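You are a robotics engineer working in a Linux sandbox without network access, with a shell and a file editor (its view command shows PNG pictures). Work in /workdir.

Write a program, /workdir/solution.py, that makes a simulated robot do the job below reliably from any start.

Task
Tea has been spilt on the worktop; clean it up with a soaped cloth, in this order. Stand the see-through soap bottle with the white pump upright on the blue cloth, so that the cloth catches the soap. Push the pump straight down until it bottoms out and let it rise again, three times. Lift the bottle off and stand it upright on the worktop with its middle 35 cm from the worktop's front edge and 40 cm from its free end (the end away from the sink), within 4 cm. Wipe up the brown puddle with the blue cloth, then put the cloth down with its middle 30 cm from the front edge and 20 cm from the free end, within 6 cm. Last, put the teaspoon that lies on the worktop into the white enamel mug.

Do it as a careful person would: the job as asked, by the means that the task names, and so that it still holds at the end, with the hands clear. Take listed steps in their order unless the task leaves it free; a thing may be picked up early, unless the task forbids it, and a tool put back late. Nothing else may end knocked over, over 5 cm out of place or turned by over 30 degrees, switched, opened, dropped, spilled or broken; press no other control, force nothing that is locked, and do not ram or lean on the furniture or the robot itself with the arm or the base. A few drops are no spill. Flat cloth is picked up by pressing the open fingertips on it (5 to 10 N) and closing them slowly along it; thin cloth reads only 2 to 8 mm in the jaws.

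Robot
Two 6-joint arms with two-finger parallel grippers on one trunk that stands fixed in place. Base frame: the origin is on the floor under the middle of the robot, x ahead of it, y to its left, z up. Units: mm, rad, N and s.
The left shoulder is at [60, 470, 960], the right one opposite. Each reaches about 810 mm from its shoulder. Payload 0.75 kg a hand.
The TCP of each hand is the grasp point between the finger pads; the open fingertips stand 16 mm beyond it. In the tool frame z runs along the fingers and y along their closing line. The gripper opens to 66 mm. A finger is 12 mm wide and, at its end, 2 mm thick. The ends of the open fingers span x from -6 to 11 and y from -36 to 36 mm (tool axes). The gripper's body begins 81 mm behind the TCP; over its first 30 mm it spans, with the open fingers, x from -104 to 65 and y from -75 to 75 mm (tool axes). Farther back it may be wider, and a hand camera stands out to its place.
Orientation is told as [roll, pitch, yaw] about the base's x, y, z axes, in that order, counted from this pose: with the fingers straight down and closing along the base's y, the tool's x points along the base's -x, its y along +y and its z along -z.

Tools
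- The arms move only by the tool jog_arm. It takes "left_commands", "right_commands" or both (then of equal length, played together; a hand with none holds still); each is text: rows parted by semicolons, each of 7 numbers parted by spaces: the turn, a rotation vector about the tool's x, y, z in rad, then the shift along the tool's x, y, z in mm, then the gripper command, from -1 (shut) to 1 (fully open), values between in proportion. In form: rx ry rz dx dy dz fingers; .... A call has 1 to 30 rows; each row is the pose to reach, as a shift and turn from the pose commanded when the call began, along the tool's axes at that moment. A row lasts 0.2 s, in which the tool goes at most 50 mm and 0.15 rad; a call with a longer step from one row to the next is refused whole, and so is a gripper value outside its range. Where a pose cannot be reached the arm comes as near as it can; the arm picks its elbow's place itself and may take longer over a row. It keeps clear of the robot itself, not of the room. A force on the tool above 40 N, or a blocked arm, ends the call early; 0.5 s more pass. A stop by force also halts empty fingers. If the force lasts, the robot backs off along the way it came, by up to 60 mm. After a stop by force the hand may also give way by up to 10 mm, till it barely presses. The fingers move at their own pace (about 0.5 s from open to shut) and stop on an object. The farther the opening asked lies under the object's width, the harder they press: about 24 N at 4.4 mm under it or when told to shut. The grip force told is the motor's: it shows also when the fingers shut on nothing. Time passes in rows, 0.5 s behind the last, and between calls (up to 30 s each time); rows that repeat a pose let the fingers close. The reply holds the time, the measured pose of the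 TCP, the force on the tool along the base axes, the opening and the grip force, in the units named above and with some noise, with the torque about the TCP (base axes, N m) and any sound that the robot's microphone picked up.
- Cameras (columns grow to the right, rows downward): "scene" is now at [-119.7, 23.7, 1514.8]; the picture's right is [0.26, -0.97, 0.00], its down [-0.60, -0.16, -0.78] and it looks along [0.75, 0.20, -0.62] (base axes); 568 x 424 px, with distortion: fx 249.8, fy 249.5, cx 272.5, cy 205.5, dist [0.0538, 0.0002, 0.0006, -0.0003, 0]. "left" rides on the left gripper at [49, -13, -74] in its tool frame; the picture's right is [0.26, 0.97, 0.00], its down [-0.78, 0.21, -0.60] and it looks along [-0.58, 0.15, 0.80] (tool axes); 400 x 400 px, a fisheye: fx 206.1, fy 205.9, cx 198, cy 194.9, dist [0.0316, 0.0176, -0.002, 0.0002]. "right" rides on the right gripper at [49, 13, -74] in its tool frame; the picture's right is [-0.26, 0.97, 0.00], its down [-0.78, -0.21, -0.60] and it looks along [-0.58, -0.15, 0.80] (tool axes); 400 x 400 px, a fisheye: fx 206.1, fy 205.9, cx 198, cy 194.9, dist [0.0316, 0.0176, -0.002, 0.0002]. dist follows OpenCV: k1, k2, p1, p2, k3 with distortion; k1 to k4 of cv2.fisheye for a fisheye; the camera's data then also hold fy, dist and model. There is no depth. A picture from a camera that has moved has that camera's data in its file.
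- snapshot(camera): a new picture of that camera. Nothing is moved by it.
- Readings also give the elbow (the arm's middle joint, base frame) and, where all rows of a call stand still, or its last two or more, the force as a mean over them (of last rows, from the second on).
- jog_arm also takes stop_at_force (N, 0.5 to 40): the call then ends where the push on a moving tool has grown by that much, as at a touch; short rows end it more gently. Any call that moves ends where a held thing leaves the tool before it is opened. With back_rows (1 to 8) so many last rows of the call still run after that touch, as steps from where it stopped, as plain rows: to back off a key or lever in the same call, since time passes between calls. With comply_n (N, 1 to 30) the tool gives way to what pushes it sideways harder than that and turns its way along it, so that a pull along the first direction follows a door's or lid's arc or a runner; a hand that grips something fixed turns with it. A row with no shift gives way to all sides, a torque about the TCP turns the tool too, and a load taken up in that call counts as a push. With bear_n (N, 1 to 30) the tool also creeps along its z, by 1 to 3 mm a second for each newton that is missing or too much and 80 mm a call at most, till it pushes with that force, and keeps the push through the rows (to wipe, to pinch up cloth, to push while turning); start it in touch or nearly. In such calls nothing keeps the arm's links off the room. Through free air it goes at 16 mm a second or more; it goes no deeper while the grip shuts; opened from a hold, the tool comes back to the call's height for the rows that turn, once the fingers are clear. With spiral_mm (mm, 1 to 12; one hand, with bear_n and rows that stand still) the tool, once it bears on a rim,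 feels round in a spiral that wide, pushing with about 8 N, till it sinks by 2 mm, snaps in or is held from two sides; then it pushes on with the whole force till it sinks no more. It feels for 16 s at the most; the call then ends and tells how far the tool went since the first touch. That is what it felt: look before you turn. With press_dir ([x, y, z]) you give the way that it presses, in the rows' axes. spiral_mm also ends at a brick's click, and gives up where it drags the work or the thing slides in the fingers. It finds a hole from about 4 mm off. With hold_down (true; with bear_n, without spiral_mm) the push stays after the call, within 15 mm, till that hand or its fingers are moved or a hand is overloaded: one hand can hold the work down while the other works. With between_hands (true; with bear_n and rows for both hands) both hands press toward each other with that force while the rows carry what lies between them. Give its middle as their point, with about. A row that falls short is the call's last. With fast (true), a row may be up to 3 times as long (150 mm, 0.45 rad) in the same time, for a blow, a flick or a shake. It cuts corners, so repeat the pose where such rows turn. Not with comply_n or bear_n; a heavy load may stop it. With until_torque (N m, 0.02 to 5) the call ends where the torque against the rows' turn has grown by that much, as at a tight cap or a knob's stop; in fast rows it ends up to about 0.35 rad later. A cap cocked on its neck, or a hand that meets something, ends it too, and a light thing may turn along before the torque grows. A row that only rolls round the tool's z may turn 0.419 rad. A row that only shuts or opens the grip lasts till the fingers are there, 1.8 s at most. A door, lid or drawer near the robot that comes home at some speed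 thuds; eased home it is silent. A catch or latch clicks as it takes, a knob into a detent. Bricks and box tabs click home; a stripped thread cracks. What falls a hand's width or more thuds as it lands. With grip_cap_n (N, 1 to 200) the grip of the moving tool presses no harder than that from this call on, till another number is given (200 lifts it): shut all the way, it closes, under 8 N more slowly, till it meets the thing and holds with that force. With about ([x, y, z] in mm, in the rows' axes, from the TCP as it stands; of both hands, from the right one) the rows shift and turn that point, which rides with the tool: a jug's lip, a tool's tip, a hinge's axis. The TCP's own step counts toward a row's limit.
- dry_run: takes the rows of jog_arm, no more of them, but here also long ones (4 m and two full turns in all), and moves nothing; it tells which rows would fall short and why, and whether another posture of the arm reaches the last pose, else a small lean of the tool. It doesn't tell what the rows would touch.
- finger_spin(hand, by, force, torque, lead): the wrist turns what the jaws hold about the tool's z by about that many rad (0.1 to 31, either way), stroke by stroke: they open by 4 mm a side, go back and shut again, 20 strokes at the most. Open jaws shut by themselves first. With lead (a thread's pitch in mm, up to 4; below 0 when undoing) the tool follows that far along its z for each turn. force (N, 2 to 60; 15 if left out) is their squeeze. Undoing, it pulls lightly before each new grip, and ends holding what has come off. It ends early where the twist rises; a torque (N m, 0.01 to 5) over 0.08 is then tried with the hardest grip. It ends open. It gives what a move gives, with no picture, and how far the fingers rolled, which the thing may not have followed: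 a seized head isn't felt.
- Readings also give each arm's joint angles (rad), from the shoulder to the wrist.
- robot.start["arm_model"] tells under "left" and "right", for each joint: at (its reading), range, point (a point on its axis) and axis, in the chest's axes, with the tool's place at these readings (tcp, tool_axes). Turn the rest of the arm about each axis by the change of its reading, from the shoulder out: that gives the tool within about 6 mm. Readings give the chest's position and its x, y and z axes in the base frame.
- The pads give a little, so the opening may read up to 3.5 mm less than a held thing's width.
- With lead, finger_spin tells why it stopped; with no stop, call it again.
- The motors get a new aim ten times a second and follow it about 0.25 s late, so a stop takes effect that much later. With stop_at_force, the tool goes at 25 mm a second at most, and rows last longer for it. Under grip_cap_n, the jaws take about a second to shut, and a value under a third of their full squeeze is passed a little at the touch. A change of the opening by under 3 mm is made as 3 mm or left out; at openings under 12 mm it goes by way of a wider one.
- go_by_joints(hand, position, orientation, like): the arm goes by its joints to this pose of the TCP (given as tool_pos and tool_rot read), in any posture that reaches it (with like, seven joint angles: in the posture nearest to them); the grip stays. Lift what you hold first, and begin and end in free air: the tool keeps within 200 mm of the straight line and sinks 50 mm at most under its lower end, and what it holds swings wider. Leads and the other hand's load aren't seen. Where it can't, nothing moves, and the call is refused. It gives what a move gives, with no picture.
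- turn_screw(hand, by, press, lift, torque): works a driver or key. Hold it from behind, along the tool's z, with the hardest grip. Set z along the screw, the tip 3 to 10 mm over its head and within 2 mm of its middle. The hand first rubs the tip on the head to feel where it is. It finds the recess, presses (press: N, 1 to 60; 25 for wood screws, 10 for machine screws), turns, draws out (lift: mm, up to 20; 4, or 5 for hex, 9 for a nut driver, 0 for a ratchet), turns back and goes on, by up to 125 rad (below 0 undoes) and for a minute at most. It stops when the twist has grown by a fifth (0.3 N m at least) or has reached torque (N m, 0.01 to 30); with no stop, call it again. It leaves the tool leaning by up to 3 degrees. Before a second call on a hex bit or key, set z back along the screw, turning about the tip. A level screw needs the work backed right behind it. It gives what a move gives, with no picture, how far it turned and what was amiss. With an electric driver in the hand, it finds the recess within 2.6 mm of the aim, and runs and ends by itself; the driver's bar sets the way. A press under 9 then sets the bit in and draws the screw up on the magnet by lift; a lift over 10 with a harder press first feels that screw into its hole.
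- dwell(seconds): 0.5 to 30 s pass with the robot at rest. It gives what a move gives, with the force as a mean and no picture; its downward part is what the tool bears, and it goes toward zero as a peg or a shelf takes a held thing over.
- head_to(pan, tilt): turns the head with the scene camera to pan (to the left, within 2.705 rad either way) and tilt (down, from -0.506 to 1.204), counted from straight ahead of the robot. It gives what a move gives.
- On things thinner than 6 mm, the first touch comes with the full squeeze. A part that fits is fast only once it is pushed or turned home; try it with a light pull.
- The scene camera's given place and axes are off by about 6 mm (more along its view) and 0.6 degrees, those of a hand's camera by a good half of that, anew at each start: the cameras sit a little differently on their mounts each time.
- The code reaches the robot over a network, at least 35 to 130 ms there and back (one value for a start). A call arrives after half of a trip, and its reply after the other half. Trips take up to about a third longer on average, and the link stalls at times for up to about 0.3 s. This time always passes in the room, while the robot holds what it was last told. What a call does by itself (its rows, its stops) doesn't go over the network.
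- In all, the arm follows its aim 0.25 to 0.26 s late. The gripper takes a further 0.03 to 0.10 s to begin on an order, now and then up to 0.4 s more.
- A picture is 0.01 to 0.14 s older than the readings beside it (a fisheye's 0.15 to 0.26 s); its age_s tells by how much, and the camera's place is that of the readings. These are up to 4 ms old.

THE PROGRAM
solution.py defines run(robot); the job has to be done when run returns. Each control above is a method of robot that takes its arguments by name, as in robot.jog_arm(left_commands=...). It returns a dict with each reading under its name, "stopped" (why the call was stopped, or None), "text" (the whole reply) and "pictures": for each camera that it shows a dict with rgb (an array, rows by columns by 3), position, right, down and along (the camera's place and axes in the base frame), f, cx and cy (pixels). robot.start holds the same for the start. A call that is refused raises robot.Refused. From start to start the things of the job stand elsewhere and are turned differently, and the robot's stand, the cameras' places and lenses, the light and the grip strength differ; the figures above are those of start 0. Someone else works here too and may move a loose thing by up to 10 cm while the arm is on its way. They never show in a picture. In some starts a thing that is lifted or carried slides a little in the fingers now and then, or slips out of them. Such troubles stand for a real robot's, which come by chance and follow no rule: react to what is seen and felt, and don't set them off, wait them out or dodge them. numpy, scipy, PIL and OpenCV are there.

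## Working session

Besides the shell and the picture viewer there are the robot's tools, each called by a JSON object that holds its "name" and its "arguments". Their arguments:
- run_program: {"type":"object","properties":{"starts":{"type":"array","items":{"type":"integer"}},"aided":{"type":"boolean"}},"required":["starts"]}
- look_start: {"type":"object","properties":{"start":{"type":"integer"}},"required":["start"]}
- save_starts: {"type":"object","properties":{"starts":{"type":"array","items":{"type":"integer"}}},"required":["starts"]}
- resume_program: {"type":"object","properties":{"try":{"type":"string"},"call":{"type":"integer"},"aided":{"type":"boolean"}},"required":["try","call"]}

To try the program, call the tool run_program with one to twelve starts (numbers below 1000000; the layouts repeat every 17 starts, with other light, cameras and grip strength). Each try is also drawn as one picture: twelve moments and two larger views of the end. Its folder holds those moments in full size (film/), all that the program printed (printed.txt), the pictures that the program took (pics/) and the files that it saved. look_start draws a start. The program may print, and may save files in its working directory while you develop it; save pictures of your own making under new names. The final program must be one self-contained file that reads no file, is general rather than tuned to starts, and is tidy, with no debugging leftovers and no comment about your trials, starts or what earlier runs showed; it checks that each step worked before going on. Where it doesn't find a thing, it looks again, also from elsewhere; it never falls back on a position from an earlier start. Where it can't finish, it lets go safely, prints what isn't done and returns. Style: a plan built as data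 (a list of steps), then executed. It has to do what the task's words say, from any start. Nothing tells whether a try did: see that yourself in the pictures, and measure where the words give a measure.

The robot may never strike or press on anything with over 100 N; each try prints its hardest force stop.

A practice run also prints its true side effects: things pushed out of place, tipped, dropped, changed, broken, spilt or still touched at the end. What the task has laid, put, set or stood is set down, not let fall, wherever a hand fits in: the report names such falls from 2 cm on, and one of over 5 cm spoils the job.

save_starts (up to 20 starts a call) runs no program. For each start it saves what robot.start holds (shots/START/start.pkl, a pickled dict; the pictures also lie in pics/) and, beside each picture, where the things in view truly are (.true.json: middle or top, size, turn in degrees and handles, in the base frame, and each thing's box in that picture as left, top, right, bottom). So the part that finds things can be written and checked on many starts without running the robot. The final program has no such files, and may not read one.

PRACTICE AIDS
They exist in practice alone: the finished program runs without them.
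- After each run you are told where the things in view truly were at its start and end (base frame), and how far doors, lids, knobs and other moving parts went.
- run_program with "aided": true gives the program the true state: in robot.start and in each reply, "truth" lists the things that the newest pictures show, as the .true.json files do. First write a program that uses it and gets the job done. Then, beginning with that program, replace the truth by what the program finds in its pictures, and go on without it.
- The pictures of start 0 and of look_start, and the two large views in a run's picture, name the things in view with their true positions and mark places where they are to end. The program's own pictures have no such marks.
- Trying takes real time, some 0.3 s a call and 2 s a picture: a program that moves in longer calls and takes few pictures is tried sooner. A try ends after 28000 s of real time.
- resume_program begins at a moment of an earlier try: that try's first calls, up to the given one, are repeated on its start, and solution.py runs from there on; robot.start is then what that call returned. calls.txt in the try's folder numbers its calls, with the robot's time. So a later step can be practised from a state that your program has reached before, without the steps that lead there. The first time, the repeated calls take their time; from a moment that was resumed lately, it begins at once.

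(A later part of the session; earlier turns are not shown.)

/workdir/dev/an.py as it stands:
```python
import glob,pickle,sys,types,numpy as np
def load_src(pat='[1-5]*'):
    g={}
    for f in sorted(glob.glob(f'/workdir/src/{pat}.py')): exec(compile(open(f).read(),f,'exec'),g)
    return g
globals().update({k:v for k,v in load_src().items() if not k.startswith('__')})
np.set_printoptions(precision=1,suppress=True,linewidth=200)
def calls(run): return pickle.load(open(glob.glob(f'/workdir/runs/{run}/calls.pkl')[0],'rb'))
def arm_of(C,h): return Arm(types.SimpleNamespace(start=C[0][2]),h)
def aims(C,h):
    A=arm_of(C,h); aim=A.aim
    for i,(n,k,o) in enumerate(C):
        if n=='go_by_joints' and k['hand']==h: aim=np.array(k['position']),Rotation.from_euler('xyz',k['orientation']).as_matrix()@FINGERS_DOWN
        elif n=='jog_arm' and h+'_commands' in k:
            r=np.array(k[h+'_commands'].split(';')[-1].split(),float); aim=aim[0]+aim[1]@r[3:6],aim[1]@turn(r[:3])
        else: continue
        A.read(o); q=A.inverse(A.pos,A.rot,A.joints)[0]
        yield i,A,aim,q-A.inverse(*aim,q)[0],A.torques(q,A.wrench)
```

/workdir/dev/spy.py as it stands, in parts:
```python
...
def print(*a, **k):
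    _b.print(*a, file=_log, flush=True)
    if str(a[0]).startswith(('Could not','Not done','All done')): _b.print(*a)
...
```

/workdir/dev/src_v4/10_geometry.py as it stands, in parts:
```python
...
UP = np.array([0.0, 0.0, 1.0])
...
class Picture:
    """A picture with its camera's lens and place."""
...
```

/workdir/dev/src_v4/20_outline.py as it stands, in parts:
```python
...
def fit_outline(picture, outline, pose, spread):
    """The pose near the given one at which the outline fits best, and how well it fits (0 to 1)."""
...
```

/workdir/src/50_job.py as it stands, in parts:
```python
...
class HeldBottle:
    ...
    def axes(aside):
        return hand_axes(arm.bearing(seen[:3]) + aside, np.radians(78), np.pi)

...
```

View /workdir/dev/ends.png

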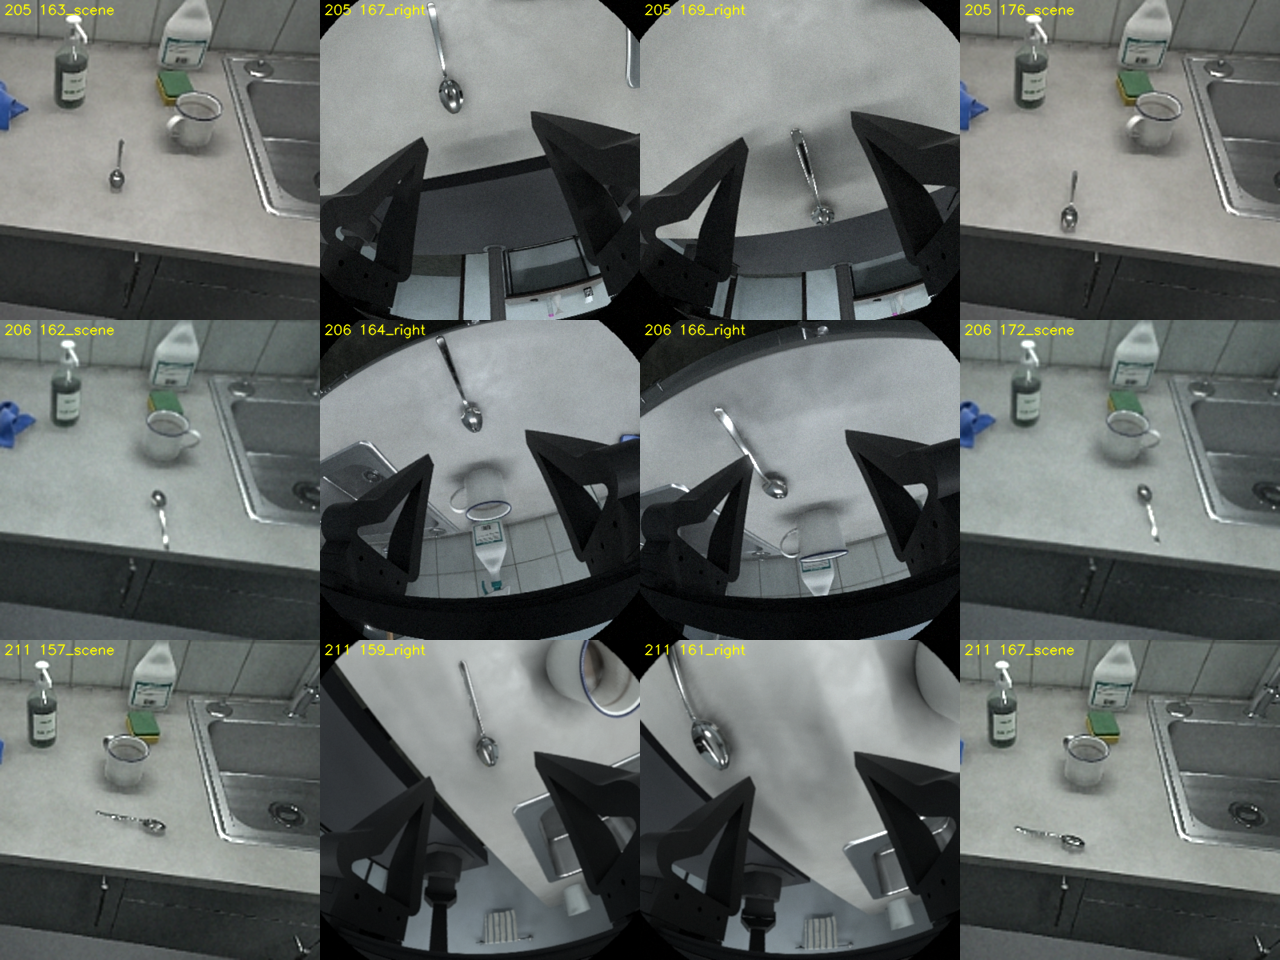

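{"name": "run_program", "arguments": {"starts": [216,217,218,219,220,5003,27714,91250,340077,518306,702441,963158], "aided": false}}

```text
start 216: the program ran to its end; ended at 302 s after 158 calls; force stops 0; side effects: none; picture: runs/023_start216/film.png
truly, at the start (base frame, mm): soap pump bottle middle [450.0, 20.0, 991.0], turned 90.0 degrees; microfibre cloth middle [446.0, 241.0, 913.0], its own corners [[589.0, 115.0, 913.0], [575.0, 374.0, 913.0], [312.0, 363.0, 913.0], [327.0, 104.0, 914.0]], 100% lying open; soap pump middle [441.0, 20.0, 1104.0], slid to -0.0 (shut 0.0, open 13.0); left sink unit worktop top [588.0, 93.0, 910.0], turned -90.0 degrees; teaspoon middle [332.0, -166.0, 917.0], turned -74.0 degrees; enamel mug middle [461.0, -108.0, 950.0], turned -90.0 degrees
truly, at the end (base frame, mm): soap pump bottle middle [628.0, 66.0, 991.0], turned 106.0 degrees; microfibre cloth middle [572.0, 241.0, 923.0], its own corners [[659.0, 135.0, 913.0], [624.0, 333.0, 913.0], [473.0, 348.0, 914.0], [491.0, 138.0, 917.0]], 47% lying open; soap pump middle [619.0, 63.0, 1104.0], slid to -0.0 (shut 0.0, open 13.0); left sink unit worktop top [588.0, 93.0, 910.0], turned -90.0 degrees; teaspoon middle [468.0, -75.0, 968.0], turned -130.0 degrees; enamel mug middle [461.0, -108.0, 950.0], turned -90.0 degrees
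truly, parts that move: soap pump slides from 0 (shut) to 13 (open) mm: -0 at the start, -0 to 13 on the way, -0 at the end; glass cleaner trigger turns from 0 (shut) to 20 (open) degrees: -0 at the start, -0 to -0 on the way, -0 at the end; sink unit cupboard door turns from 0 (shut) to 94 (open) degrees: 0 at the start, 0 to 0 on the way, 0 at the end
All done.

start 217: the program ran to its end; ended at 346 s after 183 calls; force stops 0; side effects: none; picture: runs/023_start217/film.png
truly, at the start (base frame, mm): soap pump bottle middle [450.0, 20.0, 991.0], turned 90.0 degrees; microfibre cloth middle [446.0, 241.0, 913.0], its own corners [[589.0, 115.0, 913.0], [575.0, 374.0, 913.0], [312.0, 363.0, 913.0], [327.0, 104.0, 914.0]], 100% lying open; soap pump middle [441.0, 20.0, 1104.0], slid to -0.0 (shut 0.0, open 13.0); left sink unit worktop top [588.0, 93.0, 910.0], turned -90.0 degrees; teaspoon middle [342.0, -4.0, 917.0], turned -72.0 degrees; enamel mug middle [558.0, -120.0, 950.0], turned 44.0 degrees
truly, at the end (base frame, mm): soap pump bottle middle [624.0, 66.0, 991.0], turned 110.0 degrees; microfibre cloth middle [579.0, 254.0, 922.0], its own corners [[587.0, 102.0, 913.0], [598.0, 320.0, 912.0], [481.0, 350.0, 913.0], [513.0, 173.0, 914.0]], 42% lying open; soap pump middle [615.0, 62.0, 1104.0], slid to -0.0 (shut 0.0, open 13.0); left sink unit worktop top [588.0, 93.0, 910.0], turned -90.0 degrees; teaspoon middle [558.0, -110.0, 970.0], turned -128.0 degrees; enamel mug middle [558.0, -119.0, 950.0], turned 43.0 degrees
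truly, parts that move: soap pump slides from 0 (shut) to 13 (open) mm: -0 at the start, -0 to 13 on the way, -0 at the end; glass cleaner trigger turns from 0 (shut) to 20 (open) degrees: -0 at the start, -0 to -0 on the way, -0 at the end; sink unit cupboard door turns from 0 (shut) to 94 (open) degrees: 0 at the start, 0 to 0 on the way, 0 at the end
All done.

start 218: the program ran to its end; ended at 324 s after 168 calls; force stops 0; side effects: none; picture: runs/023_start218/film.png
truly, at the start (base frame, mm): soap pump bottle middle [500.0, 70.0, 991.0], turned 90.0 degrees; microfibre cloth middle [496.0, 291.0, 913.0], its own corners [[639.0, 165.0, 913.0], [625.0, 424.0, 913.0], [362.0, 413.0, 913.0], [377.0, 154.0, 914.0]], 100% lying open; soap pump middle [491.0, 70.0, 1104.0], slid to -0.0 (shut 0.0, open 13.0); left sink unit worktop top [638.0, 143.0, 910.0], turned -90.0 degrees; teaspoon middle [396.0, -146.0, 917.0], turned 136.0 degrees; enamel mug middle [600.0, -119.0, 950.0], turned -98.0 degrees
truly, at the end (base frame, mm): soap pump bottle middle [687.0, 96.0, 991.0], turned 120.0 degrees; microfibre cloth middle [629.0, 321.0, 924.0], its own corners [[579.0, 199.0, 913.0], [648.0, 420.0, 913.0], [535.0, 394.0, 913.0], [554.0, 237.0, 928.0]], 40% lying open; soap pump middle [679.0, 91.0, 1104.0], slid to -0.0 (shut 0.0, open 13.0); left sink unit worktop top [638.0, 143.0, 910.0], turned -90.0 degrees; teaspoon middle [617.0, -96.0, 967.0], turned -134.0 degrees; enamel mug middle [600.0, -119.0, 950.0], turned -98.0 degrees
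truly, parts that move: soap pump slides from 0 (shut) to 13 (open) mm: -0 at the start, -0 to 13 on the way, -0 at the end; glass cleaner trigger turns from 0 (shut) to 20 (open) degrees: -0 at the start, -0 to -0 on the way, -0 at the end; sink unit cupboard door turns from 0 (shut) to 94 (open) degrees: 0 at the start, 0 to 0 on the way, 0 at the end
All done.

start 219: the program ran to its end; ended at 377 s after 215 calls; force stops 0; side effects: soap tipped; soap was dropped, not set down; cloth was laid on the spill, not wiped over it; picture: runs/023_start219/film.png
truly, at the start (base frame, mm): soap pump bottle middle [450.0, -30.0, 991.0], turned 90.0 degrees; microfibre cloth middle [446.0, 191.0, 913.0], its own corners [[589.0, 65.0, 913.0], [575.0, 324.0, 913.0], [312.0, 313.0, 913.0], [327.0, 54.0, 914.0]], 100% lying open; soap pump middle [441.0, -30.0, 1104.0], slid to -0.0 (shut 0.0, open 13.0); left sink unit worktop top [588.0, 43.0, 910.0], turned -90.0 degrees; teaspoon middle [387.0, -112.0, 917.0], turned -11.0 degrees; enamel mug middle [552.0, -223.0, 950.0], turned -162.0 degrees
truly, at the end (base frame, mm): soap pump bottle middle [337.0, 191.0, 949.0], turned -27.0 degrees; microfibre cloth middle [446.0, 191.0, 913.0], its own corners [[588.0, 65.0, 913.0], [575.0, 324.0, 913.0], [312.0, 313.0, 913.0], [327.0, 54.0, 914.0]], 100% lying open; soap pump middle [279.0, 94.0, 951.0], slid to -0.0 (shut 0.0, open 13.0); left sink unit worktop top [588.0, 43.0, 910.0], turned -90.0 degrees; teaspoon middle [387.0, -112.0, 917.0], turned -11.0 degrees; enamel mug middle [552.0, -223.0, 950.0], turned -162.0 degrees; soap pump collar middle [335.0, 185.0, 949.0], turned -27.0 degrees
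truly, parts that move: soap pump slides from 0 (shut) to 13 (open) mm: -0 at the start, -0 to 13 on the way, -0 at the end; glass cleaner trigger turns from 0 (shut) to 20 (open) degrees: -0 at the start, -0 to -0 on the way, -0 at the end
Could not stand the bottle at its place: the bottle is not where it was expected
Could not stand the bottle at its place: the bottle is not where it was expected
Could not stand the bottle at its place: the bottle is not where it was expected
Could not stand the bottle at its place: the bottle is not where it was expected
Could not stand the bottle at its place: the bottle is not where it was expected
Not done: stand the bottle at its place; wipe up the puddle; put the cloth down at its place; put the spoon into the mug; see that the bottle is still at its place; see that the cloth is still at its place

start 220: the program ran to its end; ended at 306 s after 163 calls; force stops 0; side effects: none; picture: runs/023_start220/film.png
truly, at the start (base frame, mm): soap pump bottle middle [450.0, 70.0, 991.0], turned 90.0 degrees; microfibre cloth middle [446.0, 291.0, 913.0], its own corners [[589.0, 165.0, 913.0], [575.0, 424.0, 913.0], [312.0, 413.0, 913.0], [327.0, 154.0, 914.0]], 100% lying open; soap pump middle [441.0, 70.0, 1104.0], slid to -0.0 (shut 0.0, open 13.0); left sink unit worktop top [588.0, 143.0, 910.0], turned -90.0 degrees; teaspoon middle [384.0, -62.0, 917.0], turned -67.0 degrees; enamel mug middle [532.0, -75.0, 950.0], turned -60.0 degrees; soap pump collar middle [450.0, 70.0, 997.0], turned 90.0 degrees
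truly, at the end (base frame, mm): soap pump bottle middle [630.0, 104.0, 991.0], turned 115.0 degrees; microfibre cloth middle [588.0, 306.0, 924.0], its own corners [[644.0, 219.0, 913.0], [564.0, 408.0, 913.0], [504.0, 411.0, 913.0], [506.0, 223.0, 915.0]], 40% lying open; soap pump middle [622.0, 100.0, 1104.0], slid to -0.0 (shut 0.0, open 13.0); left sink unit worktop top [588.0, 143.0, 910.0], turned -90.0 degrees; teaspoon middle [534.0, -41.0, 970.0], turned -119.0 degrees; enamel mug middle [532.0, -75.0, 950.0], turned -60.0 degrees
truly, parts that move: soap pump slides from 0 (shut) to 13 (open) mm: -0 at the start, -0 to 13 on the way, -0 at the end; glass cleaner trigger turns from 0 (shut) to 20 (open) degrees: -0 at the start, -0 to -0 on the way, -0 at the end; sink unit cupboard door turns from 0 (shut) to 94 (open) degrees: 0 at the start, 0 to 0 on the way, 0 at the end
All done.

start 5003: the program ran to its end; ended at 298 s after 159 calls; force stops 0; side effects: none; picture: runs/023_start5003/film.png
truly, at the start (base frame, mm): soap pump bottle middle [450.0, 20.0, 991.0], turned 90.0 degrees; microfibre cloth middle [446.0, 241.0, 913.0], its own corners [[589.0, 115.0, 913.0], [575.0, 374.0, 913.0], [312.0, 363.0, 913.0], [327.0, 104.0, 914.0]], 100% lying open; soap pump middle [441.0, 20.0, 1104.0], slid to -0.0 (shut 0.0, open 13.0); left sink unit worktop top [588.0, 93.0, 910.0], turned -90.0 degrees; teaspoon middle [320.0, -161.0, 917.0], turned 59.0 degrees; enamel mug middle [559.0, -152.0, 950.0], turned 162.0 degrees
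truly, at the end (base frame, mm): soap pump bottle middle [631.0, 60.0, 991.0], turned 114.0 degrees; microfibre cloth middle [583.0, 259.0, 925.0], its own corners [[640.0, 161.0, 915.0], [601.0, 328.0, 913.0], [491.0, 343.0, 913.0], [502.0, 202.0, 915.0]], 37% lying open; soap pump middle [623.0, 56.0, 1104.0], slid to -0.0 (shut 0.0, open 13.0); left sink unit worktop top [588.0, 93.0, 910.0], turned -90.0 degrees; teaspoon middle [593.0, -150.0, 969.0], turned -137.0 degrees; enamel mug middle [559.0, -152.0, 950.0], turned 162.0 degrees
truly, parts that move: soap pump slides from 0 (shut) to 13 (open) mm: -0 at the start, -0 to 13 on the way, -0 at the end; glass cleaner trigger turns from 0 (shut) to 20 (open) degrees: -0 at the start, -0 to -0 on the way, -0 at the end; sink unit cupboard door turns from 0 (shut) to 94 (open) degrees: 0 at the start, 0 to 0 on the way, 0 at the end
All done.

start 27714: the program ran to its end; ended at 357 s after 188 calls; force stops 0; side effects: none; picture: runs/023_start27714/film.png
truly, at the start (base frame, mm): soap pump bottle middle [450.0, 20.0, 991.0], turned 90.0 degrees; microfibre cloth middle [446.0, 241.0, 913.0], its own corners [[589.0, 115.0, 913.0], [575.0, 374.0, 913.0], [312.0, 363.0, 913.0], [327.0, 104.0, 914.0]], 100% lying open; soap pump middle [441.0, 20.0, 1104.0], slid to -0.0 (shut 0.0, open 13.0); left sink unit worktop top [588.0, 93.0, 910.0], turned -90.0 degrees; teaspoon middle [357.0, -6.0, 917.0], turned -78.0 degrees; enamel mug middle [532.0, -116.0, 950.0], turned 108.0 degrees
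truly, at the end (base frame, mm): soap pump bottle middle [612.0, 67.0, 991.0], turned 112.0 degrees; microfibre cloth middle [562.0, 256.0, 924.0], its own corners [[594.0, 147.0, 913.0], [627.0, 335.0, 913.0], [467.0, 332.0, 913.0], [488.0, 172.0, 916.0]], 40% lying open; soap pump middle [604.0, 64.0, 1104.0], slid to -0.0 (shut 0.0, open 13.0); left sink unit worktop top [588.0, 93.0, 910.0], turned -90.0 degrees; teaspoon middle [549.0, -113.0, 969.0], turned -127.0 degrees; enamel mug middle [532.0, -116.0, 950.0], turned 108.0 degrees
truly, parts that move: soap pump slides from 0 (shut) to 13 (open) mm: -0 at the start, -0 to 13 on the way, -0 at the end; glass cleaner trigger turns from 0 (shut) to 20 (open) degrees: -0 at the start, -0 to -0 on the way, -0 at the end; sink unit cupboard door turns from 0 (shut) to 94 (open) degrees: 0 at the start, 0 to 0 on the way, 0 at the end
All done.

start 91250: the program ran to its end; ended at 299 s after 160 calls; force stops 0; side effects: none; picture: runs/023_start91250/film.png
truly, at the start (base frame, mm): soap pump bottle middle [450.0, 20.0, 991.0], turned 90.0 degrees; microfibre cloth middle [446.0, 241.0, 913.0], its own corners [[589.0, 115.0, 913.0], [575.0, 374.0, 913.0], [312.0, 363.0, 913.0], [327.0, 104.0, 914.0]], 100% lying open; soap pump middle [441.0, 20.0, 1104.0], slid to -0.0 (shut 0.0, open 13.0); left sink unit worktop top [588.0, 93.0, 910.0], turned -90.0 degrees; teaspoon middle [371.0, -186.0, 917.0], turned -33.0 degrees; enamel mug middle [644.0, -46.0, 950.0], turned -5.0 degrees
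truly, at the end (base frame, mm): soap pump bottle middle [613.0, 68.0, 991.0], turned 110.0 degrees; microfibre cloth middle [554.0, 248.0, 927.0], its own corners [[599.0, 159.0, 913.0], [601.0, 338.0, 913.0], [485.0, 354.0, 913.0], [478.0, 162.0, 915.0]], 36% lying open; soap pump middle [604.0, 64.0, 1104.0], slid to -0.0 (shut 0.0, open 13.0); left sink unit worktop top [588.0, 93.0, 910.0], turned -90.0 degrees; teaspoon middle [644.0, -27.0, 970.0], turned -129.0 degrees; enamel mug middle [644.0, -46.0, 950.0], turned -5.0 degrees
truly, parts that move: soap pump slides from 0 (shut) to 13 (open) mm: -0 at the start, -0 to 13 on the way, -0 at the end; glass cleaner trigger turns from 0 (shut) to 20 (open) degrees: -0 at the start, -0 to -0 on the way, -0 at the end; sink unit cupboard door turns from 0 (shut) to 94 (open) degrees: 0 at the start, 0 to 0 on the way, 0 at the end
All done.

start 340077: the program ran to its end; ended at 314 s after 164 calls; force stops 0; side effects: none; picture: runs/023_start340077/film.png
truly, at the start (base frame, mm): soap pump bottle middle [450.0, 20.0, 991.0], turned 90.0 degrees; microfibre cloth middle [446.0, 241.0, 913.0], its own corners [[589.0, 115.0, 913.0], [575.0, 374.0, 913.0], [312.0, 363.0, 913.0], [327.0, 104.0, 914.0]], 100% lying open; soap pump middle [441.0, 20.0, 1104.0], slid to -0.0 (shut 0.0, open 13.0); left sink unit worktop top [588.0, 93.0, 910.0], turned -90.0 degrees; teaspoon middle [333.0, -97.0, 917.0], turned -87.0 degrees; enamel mug middle [552.0, -159.0, 950.0], turned 178.0 degrees
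truly, at the end (base frame, mm): soap pump bottle middle [622.0, 57.0, 991.0], turned 112.0 degrees; microfibre cloth middle [573.0, 263.0, 922.0], its own corners [[604.0, 126.0, 913.0], [597.0, 385.0, 913.0], [468.0, 340.0, 913.0], [492.0, 177.0, 915.0]], 44% lying open; soap pump middle [613.0, 53.0, 1104.0], slid to -0.0 (shut 0.0, open 13.0); left sink unit worktop top [588.0, 93.0, 910.0], turned -90.0 degrees; teaspoon middle [577.0, -141.0, 970.0], turned -126.0 degrees; enamel mug middle [552.0, -160.0, 950.0], turned 178.0 degrees
truly, parts that move: soap pump slides from 0 (shut) to 13 (open) mm: -0 at the start, -0 to 13 on the way, -0 at the end; glass cleaner trigger turns from 0 (shut) to 20 (open) degrees: -0 at the start, -0 to -0 on the way, -0 at the end; sink unit cupboard door turns from 0 (shut) to 94 (open) degrees: 0 at the start, 0 to 0 on the way, 0 at the end
All done.

start 518306: the program ran to its end; ended at 312 s after 161 calls; force stops 0; side effects: none; picture: runs/023_start518306/film.png
truly, at the start (base frame, mm): soap pump bottle middle [450.0, 20.0, 991.0], turned 90.0 degrees; microfibre cloth middle [446.0, 241.0, 913.0], its own corners [[589.0, 115.0, 913.0], [575.0, 374.0, 913.0], [312.0, 363.0, 913.0], [327.0, 104.0, 914.0]], 100% lying open; soap pump middle [441.0, 20.0, 1104.0], slid to -0.0 (shut 0.0, open 13.0); left sink unit worktop top [588.0, 93.0, 910.0], turned -90.0 degrees; teaspoon middle [377.0, -199.0, 917.0], turned -54.0 degrees; enamel mug middle [538.0, -123.0, 950.0], turned -173.0 degrees
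truly, at the end (base frame, mm): soap pump bottle middle [620.0, 88.0, 991.0], turned 125.0 degrees; microfibre cloth middle [583.0, 257.0, 925.0], its own corners [[573.0, 123.0, 913.0], [617.0, 310.0, 913.0], [509.0, 372.0, 913.0], [503.0, 192.0, 935.0]], 40% lying open; soap pump middle [612.0, 82.0, 1104.0], slid to -0.0 (shut 0.0, open 13.0); left sink unit worktop top [588.0, 93.0, 910.0], turned -90.0 degrees; teaspoon middle [568.0, -107.0, 969.0], turned -130.0 degrees; enamel mug middle [538.0, -123.0, 950.0], turned -173.0 degrees
truly, parts that move: soap pump slides from 0 (shut) to 13 (open) mm: -0 at the start, -0 to 13 on the way, -0 at the end; glass cleaner trigger turns from 0 (shut) to 20 (open) degrees: -0 at the start, -0 to -0 on the way, -0 at the end; sink unit cupboard door turns from 0 (shut) to 94 (open) degrees: 0 at the start, 0 to 0 on the way, 0 at the end
All done.

start 702441: the program ran to its end; ended at 361 s after 184 calls; force stops 0; side effects: none; picture: runs/023_start702441/film.png
truly, at the start (base frame, mm): soap pump bottle middle [450.0, 20.0, 991.0], turned 90.0 degrees; microfibre cloth middle [446.0, 241.0, 913.0], its own corners [[589.0, 115.0, 913.0], [575.0, 374.0, 913.0], [312.0, 363.0, 913.0], [327.0, 104.0, 914.0]], 100% lying open; soap pump middle [441.0, 20.0, 1104.0], slid to -0.0 (shut 0.0, open 13.0); left sink unit worktop top [588.0, 93.0, 910.0], turned -90.0 degrees; teaspoon middle [450.0, -59.0, 917.0], turned 176.0 degrees; enamel mug middle [549.0, -190.0, 950.0], turned 130.0 degrees
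truly, at the end (base frame, mm): soap pump bottle middle [624.0, 54.0, 991.0], turned 111.0 degrees; microfibre cloth middle [566.0, 253.0, 926.0], its own corners [[593.0, 139.0, 913.0], [588.0, 347.0, 913.0], [480.0, 348.0, 913.0], [495.0, 165.0, 924.0]], 37% lying open; soap pump middle [615.0, 51.0, 1104.0], slid to -0.0 (shut 0.0, open 13.0); left sink unit worktop top [588.0, 93.0, 910.0], turned -90.0 degrees; teaspoon middle [574.0, -193.0, 968.0], turned -166.0 degrees; enamel mug middle [550.0, -190.0, 950.0], turned 130.0 degrees
truly, parts that move: soap pump slides from 0 (shut) to 13 (open) mm: -0 at the start, -0 to 13 on the way, -0 at the end; glass cleaner trigger turns from 0 (shut) to 20 (open) degrees: -0 at the start, -0 to -0 on the way, -0 at the end; sink unit cupboard door turns from 0 (shut) to 94 (open) degrees: 0 at the start, 0 to 0 on the way, 0 at the end; tap spout turns from 0 (shut) to 60 (open) degrees: 0 at the start, 0 to 0 on the way, 0 at the end
All done.

start 963158: the program ran to its end; ended at 331 s after 179 calls; force stops 0; side effects: none; picture: runs/023_start963158/film.png
truly, at the start (base frame, mm): soap pump bottle middle [450.0, 20.0, 991.0], turned 90.0 degrees; microfibre cloth middle [446.0, 241.0, 913.0], its own corners [[589.0, 115.0, 913.0], [575.0, 374.0, 913.0], [312.0, 363.0, 913.0], [327.0, 104.0, 914.0]], 100% lying open; soap pump middle [441.0, 20.0, 1104.0], slid to -0.0 (shut 0.0, open 13.0); left sink unit worktop top [588.0, 93.0, 910.0], turned -90.0 degrees; teaspoon middle [355.0, -175.0, 917.0], turned 94.0 degrees; enamel mug middle [549.0, -107.0, 950.0], turned -164.0 degrees
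truly, at the end (base frame, mm): soap pump bottle middle [633.0, 73.0, 991.0], turned 119.0 degrees; microfibre cloth middle [584.0, 272.0, 923.0], its own corners [[581.0, 125.0, 914.0], [591.0, 349.0, 912.0], [500.0, 374.0, 913.0], [497.0, 203.0, 915.0]], 43% lying open; soap pump middle [625.0, 69.0, 1104.0], slid to -0.0 (shut 0.0, open 13.0); left sink unit worktop top [588.0, 93.0, 910.0], turned -90.0 degrees; teaspoon middle [579.0, -85.0, 971.0], turned -125.0 degrees; enamel mug middle [549.0, -107.0, 950.0], turned -164.0 degrees
truly, parts that move: soap pump slides from 0 (shut) to 13 (open) mm: -0 at the start, -0 to 13 on the way, -0 at the end; glass cleaner trigger turns from 0 (shut) to 20 (open) degrees: -0 at the start, -0 to -0 on the way, -0 at the end; sink unit cupboard door turns from 0 (shut) to 94 (open) degrees: 0 at the start, 0 to 0 on the way, 0 at the end
Could not put the spoon into the mug: stopped in row 10 (right hand): the held thing left the tool; the commanded pose is now the measured one
All done.
```

```bash
cd /workdir; ls runs/023_start219/pics | grep png | sed 's/.png//' | tr '\n' ' '; echo; sed -n 66,125p runs/023_start219/calls.txt | awk '{printf "%s:%s:%s ", $1,$2,substr($4,1,4)}'; cat runs/023_start219/printed.txt; cat dev/mont.py
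```

```text
000_left 000_right 000_scene 002_scene 003_scene 004_scene 005_scene 006_scene 007_scene 010_left 012_left 015_left 017_left 021_left 024_left 027_left 030_left 033_left 043_left 049_scene 050_scene 051_scene 052_scene 053_scene 055_left 058_left 067_left 076_left 087_scene 088_scene 091_left 093_left 095_left 098_left 101_left 104_left 106_left 109_left 111_left 114_left 119_left 122_left 124_left 126_left 128_left 133_scene 134_scene 136_left 140_scene 142_scene 144_scene 146_right 149_scene 151_scene 153_scene 155_right 160_left 166_scene 168_scene 170_scene 172_right 175_scene 177_scene 179_scene 181_right 186_left 191_scene 193_scene 195_scene 197_right 200_scene 202_scene 204_scene 206_right 209_left 214_scene 216_scene 218_scene 220_right 223_scene 225_scene 227_scene 229_right 233_left 239_scene 241_scene 243_scene 245_right 
66:109.7:jog_ 67:111.5:jog_ 68:114.8:jog_ 69:114.9:snap 70:115.2:snap 71:121.8:jog_ 72:121.8:snap 73:124.3:jog_ 74:124.4:snap 75:126.6:jog_ 76:126.7:snap 77:129.2:jog_ 78:129.2:snap 79:131.4:jog_ 80:132.9:jog_ 81:133.0:snap 82:138.8:jog_ 83:138.8:snap 84:145.0:jog_ 85:145.0:snap 86:150.9:jog_ 87:151.0:snap 88:157.1:jog_ 89:157.1:snap 90:162.2:jog_ 91:162.3:snap 92:166.9:jog_ 93:167.9:jog_ 94:168.8:jog_ 95:170.2:jog_ 96:170.2:snap 97:175.3:jog_ 98:175.3:snap 99:177.5:jog_ 100:177.5:snap 101:179.6:jog_ 102:179.7:snap 103:181.7:jog_ 104:181.8:snap 105:183.8:jog_ 106:185.6:jog_ 107:191.6:jog_ 108:191.6:snap 109:191.9:snap 110:197.1:jog_ 111:197.2:snap 112:199.7:jog_ 113:205.3:jog_ 114:205.3:snap 115:206.8:head 116:206.8:snap 117:208.4:head 118:208.4:snap 119:211.2:jog_ 120:211.2:snap 121:214.5:jog_ 122:216.0:head 123:216.0:snap 124:217.5:head 125:217.5:snap Could not stand the bottle at its place: the bottle is not where it was expected
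Could not stand the bottle at its place: the bottle is not where it was expected
Could not stand the bottle at its place: the bottle is not where it was expected
Could not stand the bottle at its place: the bottle is not where it was expected
Could not stand the bottle at its place: the bottle is not where it was expected
Not done: stand the bottle at its place; wipe up the puddle; put the cloth down at its place; put the spoon into the mug; see that the bottle is still at its place; see that the cloth is still at its place
import sys
from PIL import Image, ImageDraw
# usage: mont.py out cols scale[:crop] files...
out,cols,sc=sys.argv[1],int(sys.argv[2]),sys.argv[3]
crop=None
if ':' in sc: sc,c=sc.split(':'); crop=tuple(map(int,c.split(',')))
sc=float(sc); ims=[]
for f in sys.argv[4:]:
    im=Image.open(f).convert('RGB')
    if crop: im=im.crop(crop)
    im=im.resize((int(im.width*sc),int(im.height*sc)),Image.BICUBIC)
    ImageDraw.Draw(im).text((3,3),f.split('/')[-1],fill=(255,255,0)); ims.append(im)
w=max(i.width for i in ims); h=max(i.height for i in ims)
W=Image.new('RGB',(w*cols,h*-(-len(ims)//cols)))
for j,im in enumerate(ims): W.paste(im,((j%cols)*w,(j//cols)*h))
W.save(out)
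```

View /workdir/runs/023_start219/film.png

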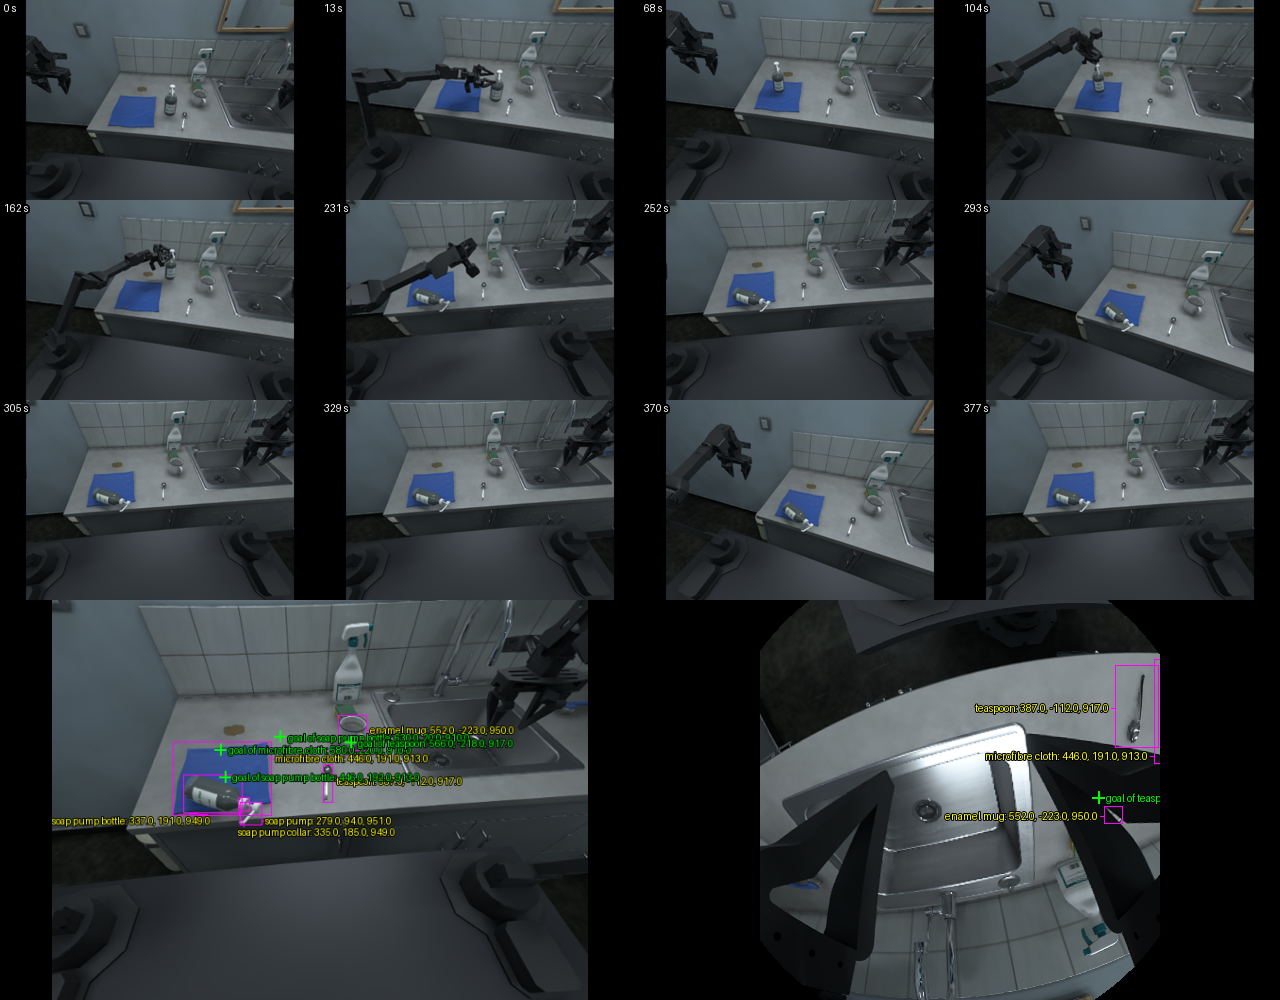

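```bash
cd /workdir/runs/023_start219/pics; python ../../../dev/mont.py ../../../dev/z.png 4 0.82 109_left.png 111_left.png 114_left.png 119_left.png 122_left.png 124_left.png 126_left.png 128_left.png 136_left.png 160_left.png; python ../../../dev/mont.py ../../../dev/z2.png 2 2:130,80,400,300 133_scene.png 140_scene.png; for f in 104 106 109 111 114 119 122 124 126 128 136; do python -c "
import json;d=json.load(open('${f}_left.json'));print($f,d['position'],d['along'])"; done
```

```text
104 [457.0, 277.2, 1193.8] [0.4564, -0.6456, -0.6123]
106 [502.6, 214.7, 1193.3] [0.435, -0.6595, -0.6132]
109 [552.8, 151.1, 1194.0] [0.4015, -0.6787, -0.615]
111 [600.0, 93.7, 1191.4] [0.3735, -0.6963, -0.613]
114 [601.4, 93.2, 1173.1] [0.3772, -0.6989, -0.6077]
119 [602.3, 93.1, 1162.7] [0.3816, -0.6944, -0.6101]
122 [589.9, 85.7, 1156.6] [0.3747, -0.6881, -0.6215]
124 [577.1, 83.7, 1156.4] [0.3768, -0.6846, -0.624]
126 [566.1, 79.8, 1156.7] [0.3765, -0.684, -0.6247]
128 [555.0, 75.5, 1156.8] [0.376, -0.6809, -0.6284]
136 [213.7, 197.8, 1167.0] [0.6431, 0.2585, -0.7208]
```

View /workdir/dev/z.png

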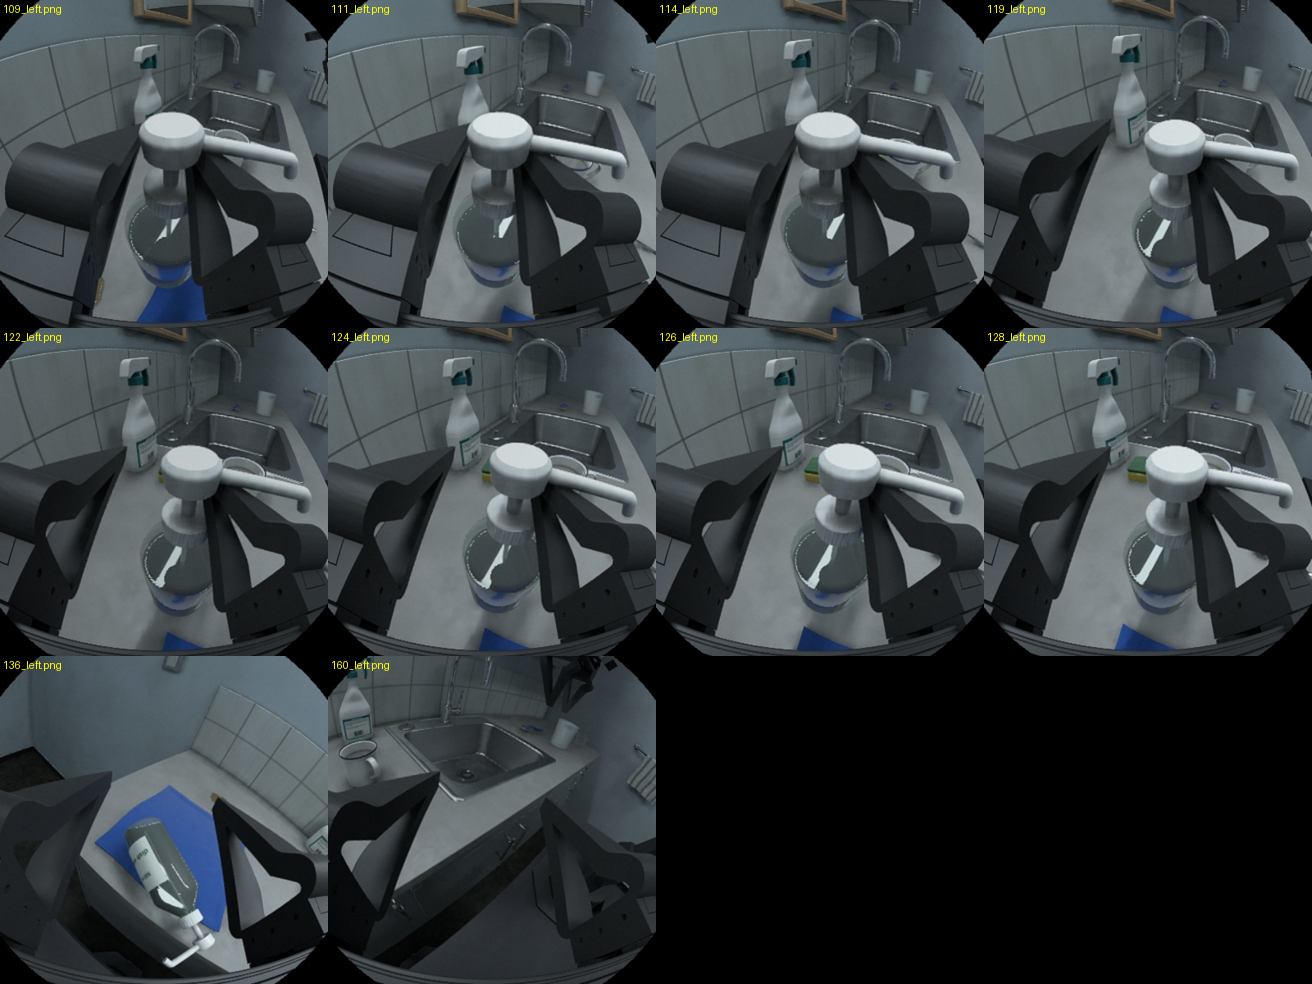

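View /workdir/dev/z2.png

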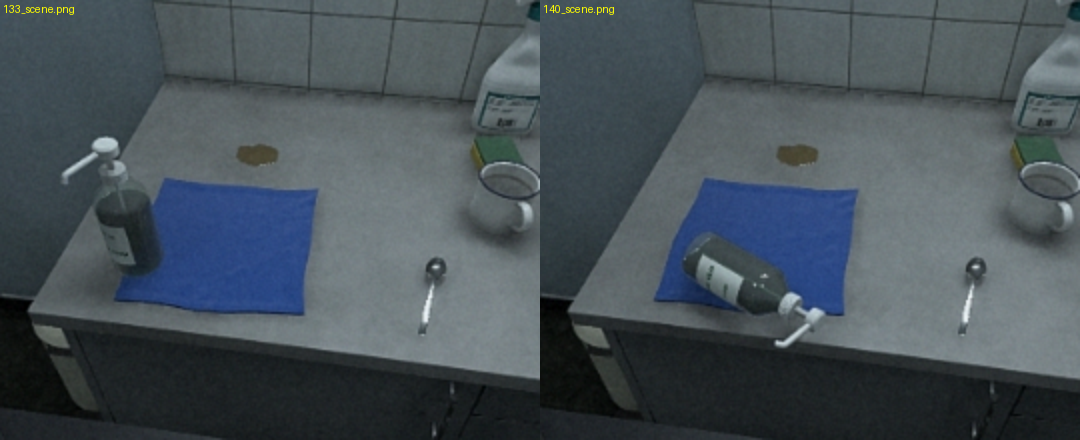

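```bash
cd /workdir/dev; cat t40.py; cat > t53.py <<'E'
from ov import *
import json
from PIL import Image
d='/workdir/runs/023_start219/pics/'
print(json.load(open(d+'119_left.json')))
ims=[]
def pic(n):
    j=json.load(open(d+n+'.json')); j['rgb']=np.array(Image.open(d+n+'.png').convert('RGB')); return Picture(j)
prev=None
for n in ('095','098','101','104','106','109','111','114','119','122','124','126','128'):
    P=pic(n+'_left')
    c=P.eye+85*P.axes[:,2]
    gs=[np.r_[c-dz*UP,0,0,np.radians(200)] for dz in (0,20,40)]
    pose,fit=max((fit_outline(P,bottle_outline,g,[12,12,12,.08,.08,.2]) for g in gs),key=lambda f:f[1])
    print(n,P.eye,pose[:3],np.degrees(pose[3:]),round(fit,2),'rel',pose[:3]-P.eye)
E
python t53.py
```

```text
# set-downs of a slid bottle
from an import *
for run in sys.argv[1:]:
    C=calls(run); print(run)
    def T(i,name):
        for n,k,o in C[:i+1][::-1]:
            for t in o.get('truth',[]):
                if t['name']==name: return t
    w=[o.get('left_width') for n,k,o in C]
    js=[i for i,(n,k,o) in enumerate(C) if 'left_commands' in k]
    for a,b in zip(js,js[1:]):
        if 20<w[a]<26 and w[b]>40:
            k0=js.index(a)
            for i in js[k0-3:k0+8]:
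                o=C[i][2]; B=T(i,'soap pump bottle'); P=T(i,'soap pump')
                print(' ',i,np.round(o['left_tool_pos']).astype(int),'F',np.round(o['left_wrist_force']).astype(int),'w',w[i],'|',np.round(B['centre']).astype(int),'yaw',B['yaw'],'tilt',B['tilt'],'pump',P['now'])
                if w[i]>60 and o['left_tool_pos'][2]>1140: break
{'position': [602.3, 93.1, 1162.7], 'right': [-0.8837, -0.4677, -0.0205], 'down': [-0.2711, 0.5469, -0.7921], 'along': [0.3816, -0.6944, -0.6101], 'f': 206.1, 'cx': 198.0, 'cy': 194.9, 'fy': 205.9, 'dist': [0.0316, 0.0176, -0.002, 0.0002], 'model': 'fisheye', 'age_s': 0.194}
095 [ 447.9  306.3 1144. ] [ 493.1  213.5 1082.8] [ -4.3  -0.9 203.9] 0.35 rel [ 45.2 -92.8 -61.2]
098 [ 464.6  275.7 1132.3] [ 493.4  214.2 1080.9] [ -2.8  -1.9 208.6] 0.34 rel [ 28.8 -61.5 -51.4]
101 [ 464.   273.7 1168.3] [ 493.   204.6 1096. ] [  3.2  -0.2 183.9] 0.22 rel [ 29.  -69.1 -72.3]
104 [ 457.   277.2 1193.8] [ 492.9  218.7 1117.5] [ -1.3  -1.1 202.2] 0.29 rel [ 35.9 -58.5 -76.3]
106 [ 502.6  214.7 1193.3] [ 538.4  153.2 1116. ] [ -2.1  -3.2 204.9] 0.29 rel [ 35.8 -61.5 -77.3]
109 [ 552.8  151.1 1194. ] [ 583.8   89.7 1117.5] [ -1.5  -0.5 198.9] 0.35 rel [ 31.  -61.4 -76.5]
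111 [ 600.    93.7 1191.4] [ 628.8   30.9 1115.3] [ -1.6  -1.  196.4] 0.36 rel [ 28.8 -62.8 -76.1]
114 [ 601.4   93.2 1173.1] [ 630.5   30.2 1097.3] [ -1.8  -1.2 196.5] 0.36 rel [ 29.1 -63.  -75.8]
119 [ 602.3   93.1 1162.7] [ 620.5   23.4 1081.9] [ -3.3   4.6 191.5] 0.35 rel [ 18.2 -69.7 -80.8]
122 [ 589.9   85.7 1156.6] [ 609.8   17.6 1076. ] [ -0.7   0.9 189.8] 0.36 rel [ 19.9 -68.1 -80.6]
124 [ 577.1   83.7 1156.4] [ 599.2   16.4 1077. ] [ -0.4  -2.8 190.1] 0.38 rel [ 22.1 -67.3 -79.4]
126 [ 566.1   79.8 1156.7] [ 587.9   12.8 1077. ] [ -0.4  -2.8 191.9] 0.38 rel [ 21.8 -67.  -79.7]
128 [ 555.    75.5 1156.8] [ 574.8    9.  1075.8] [ -1.4  -0.6 195.4] 0.36 rel [ 19.8 -66.5 -81. ]
```

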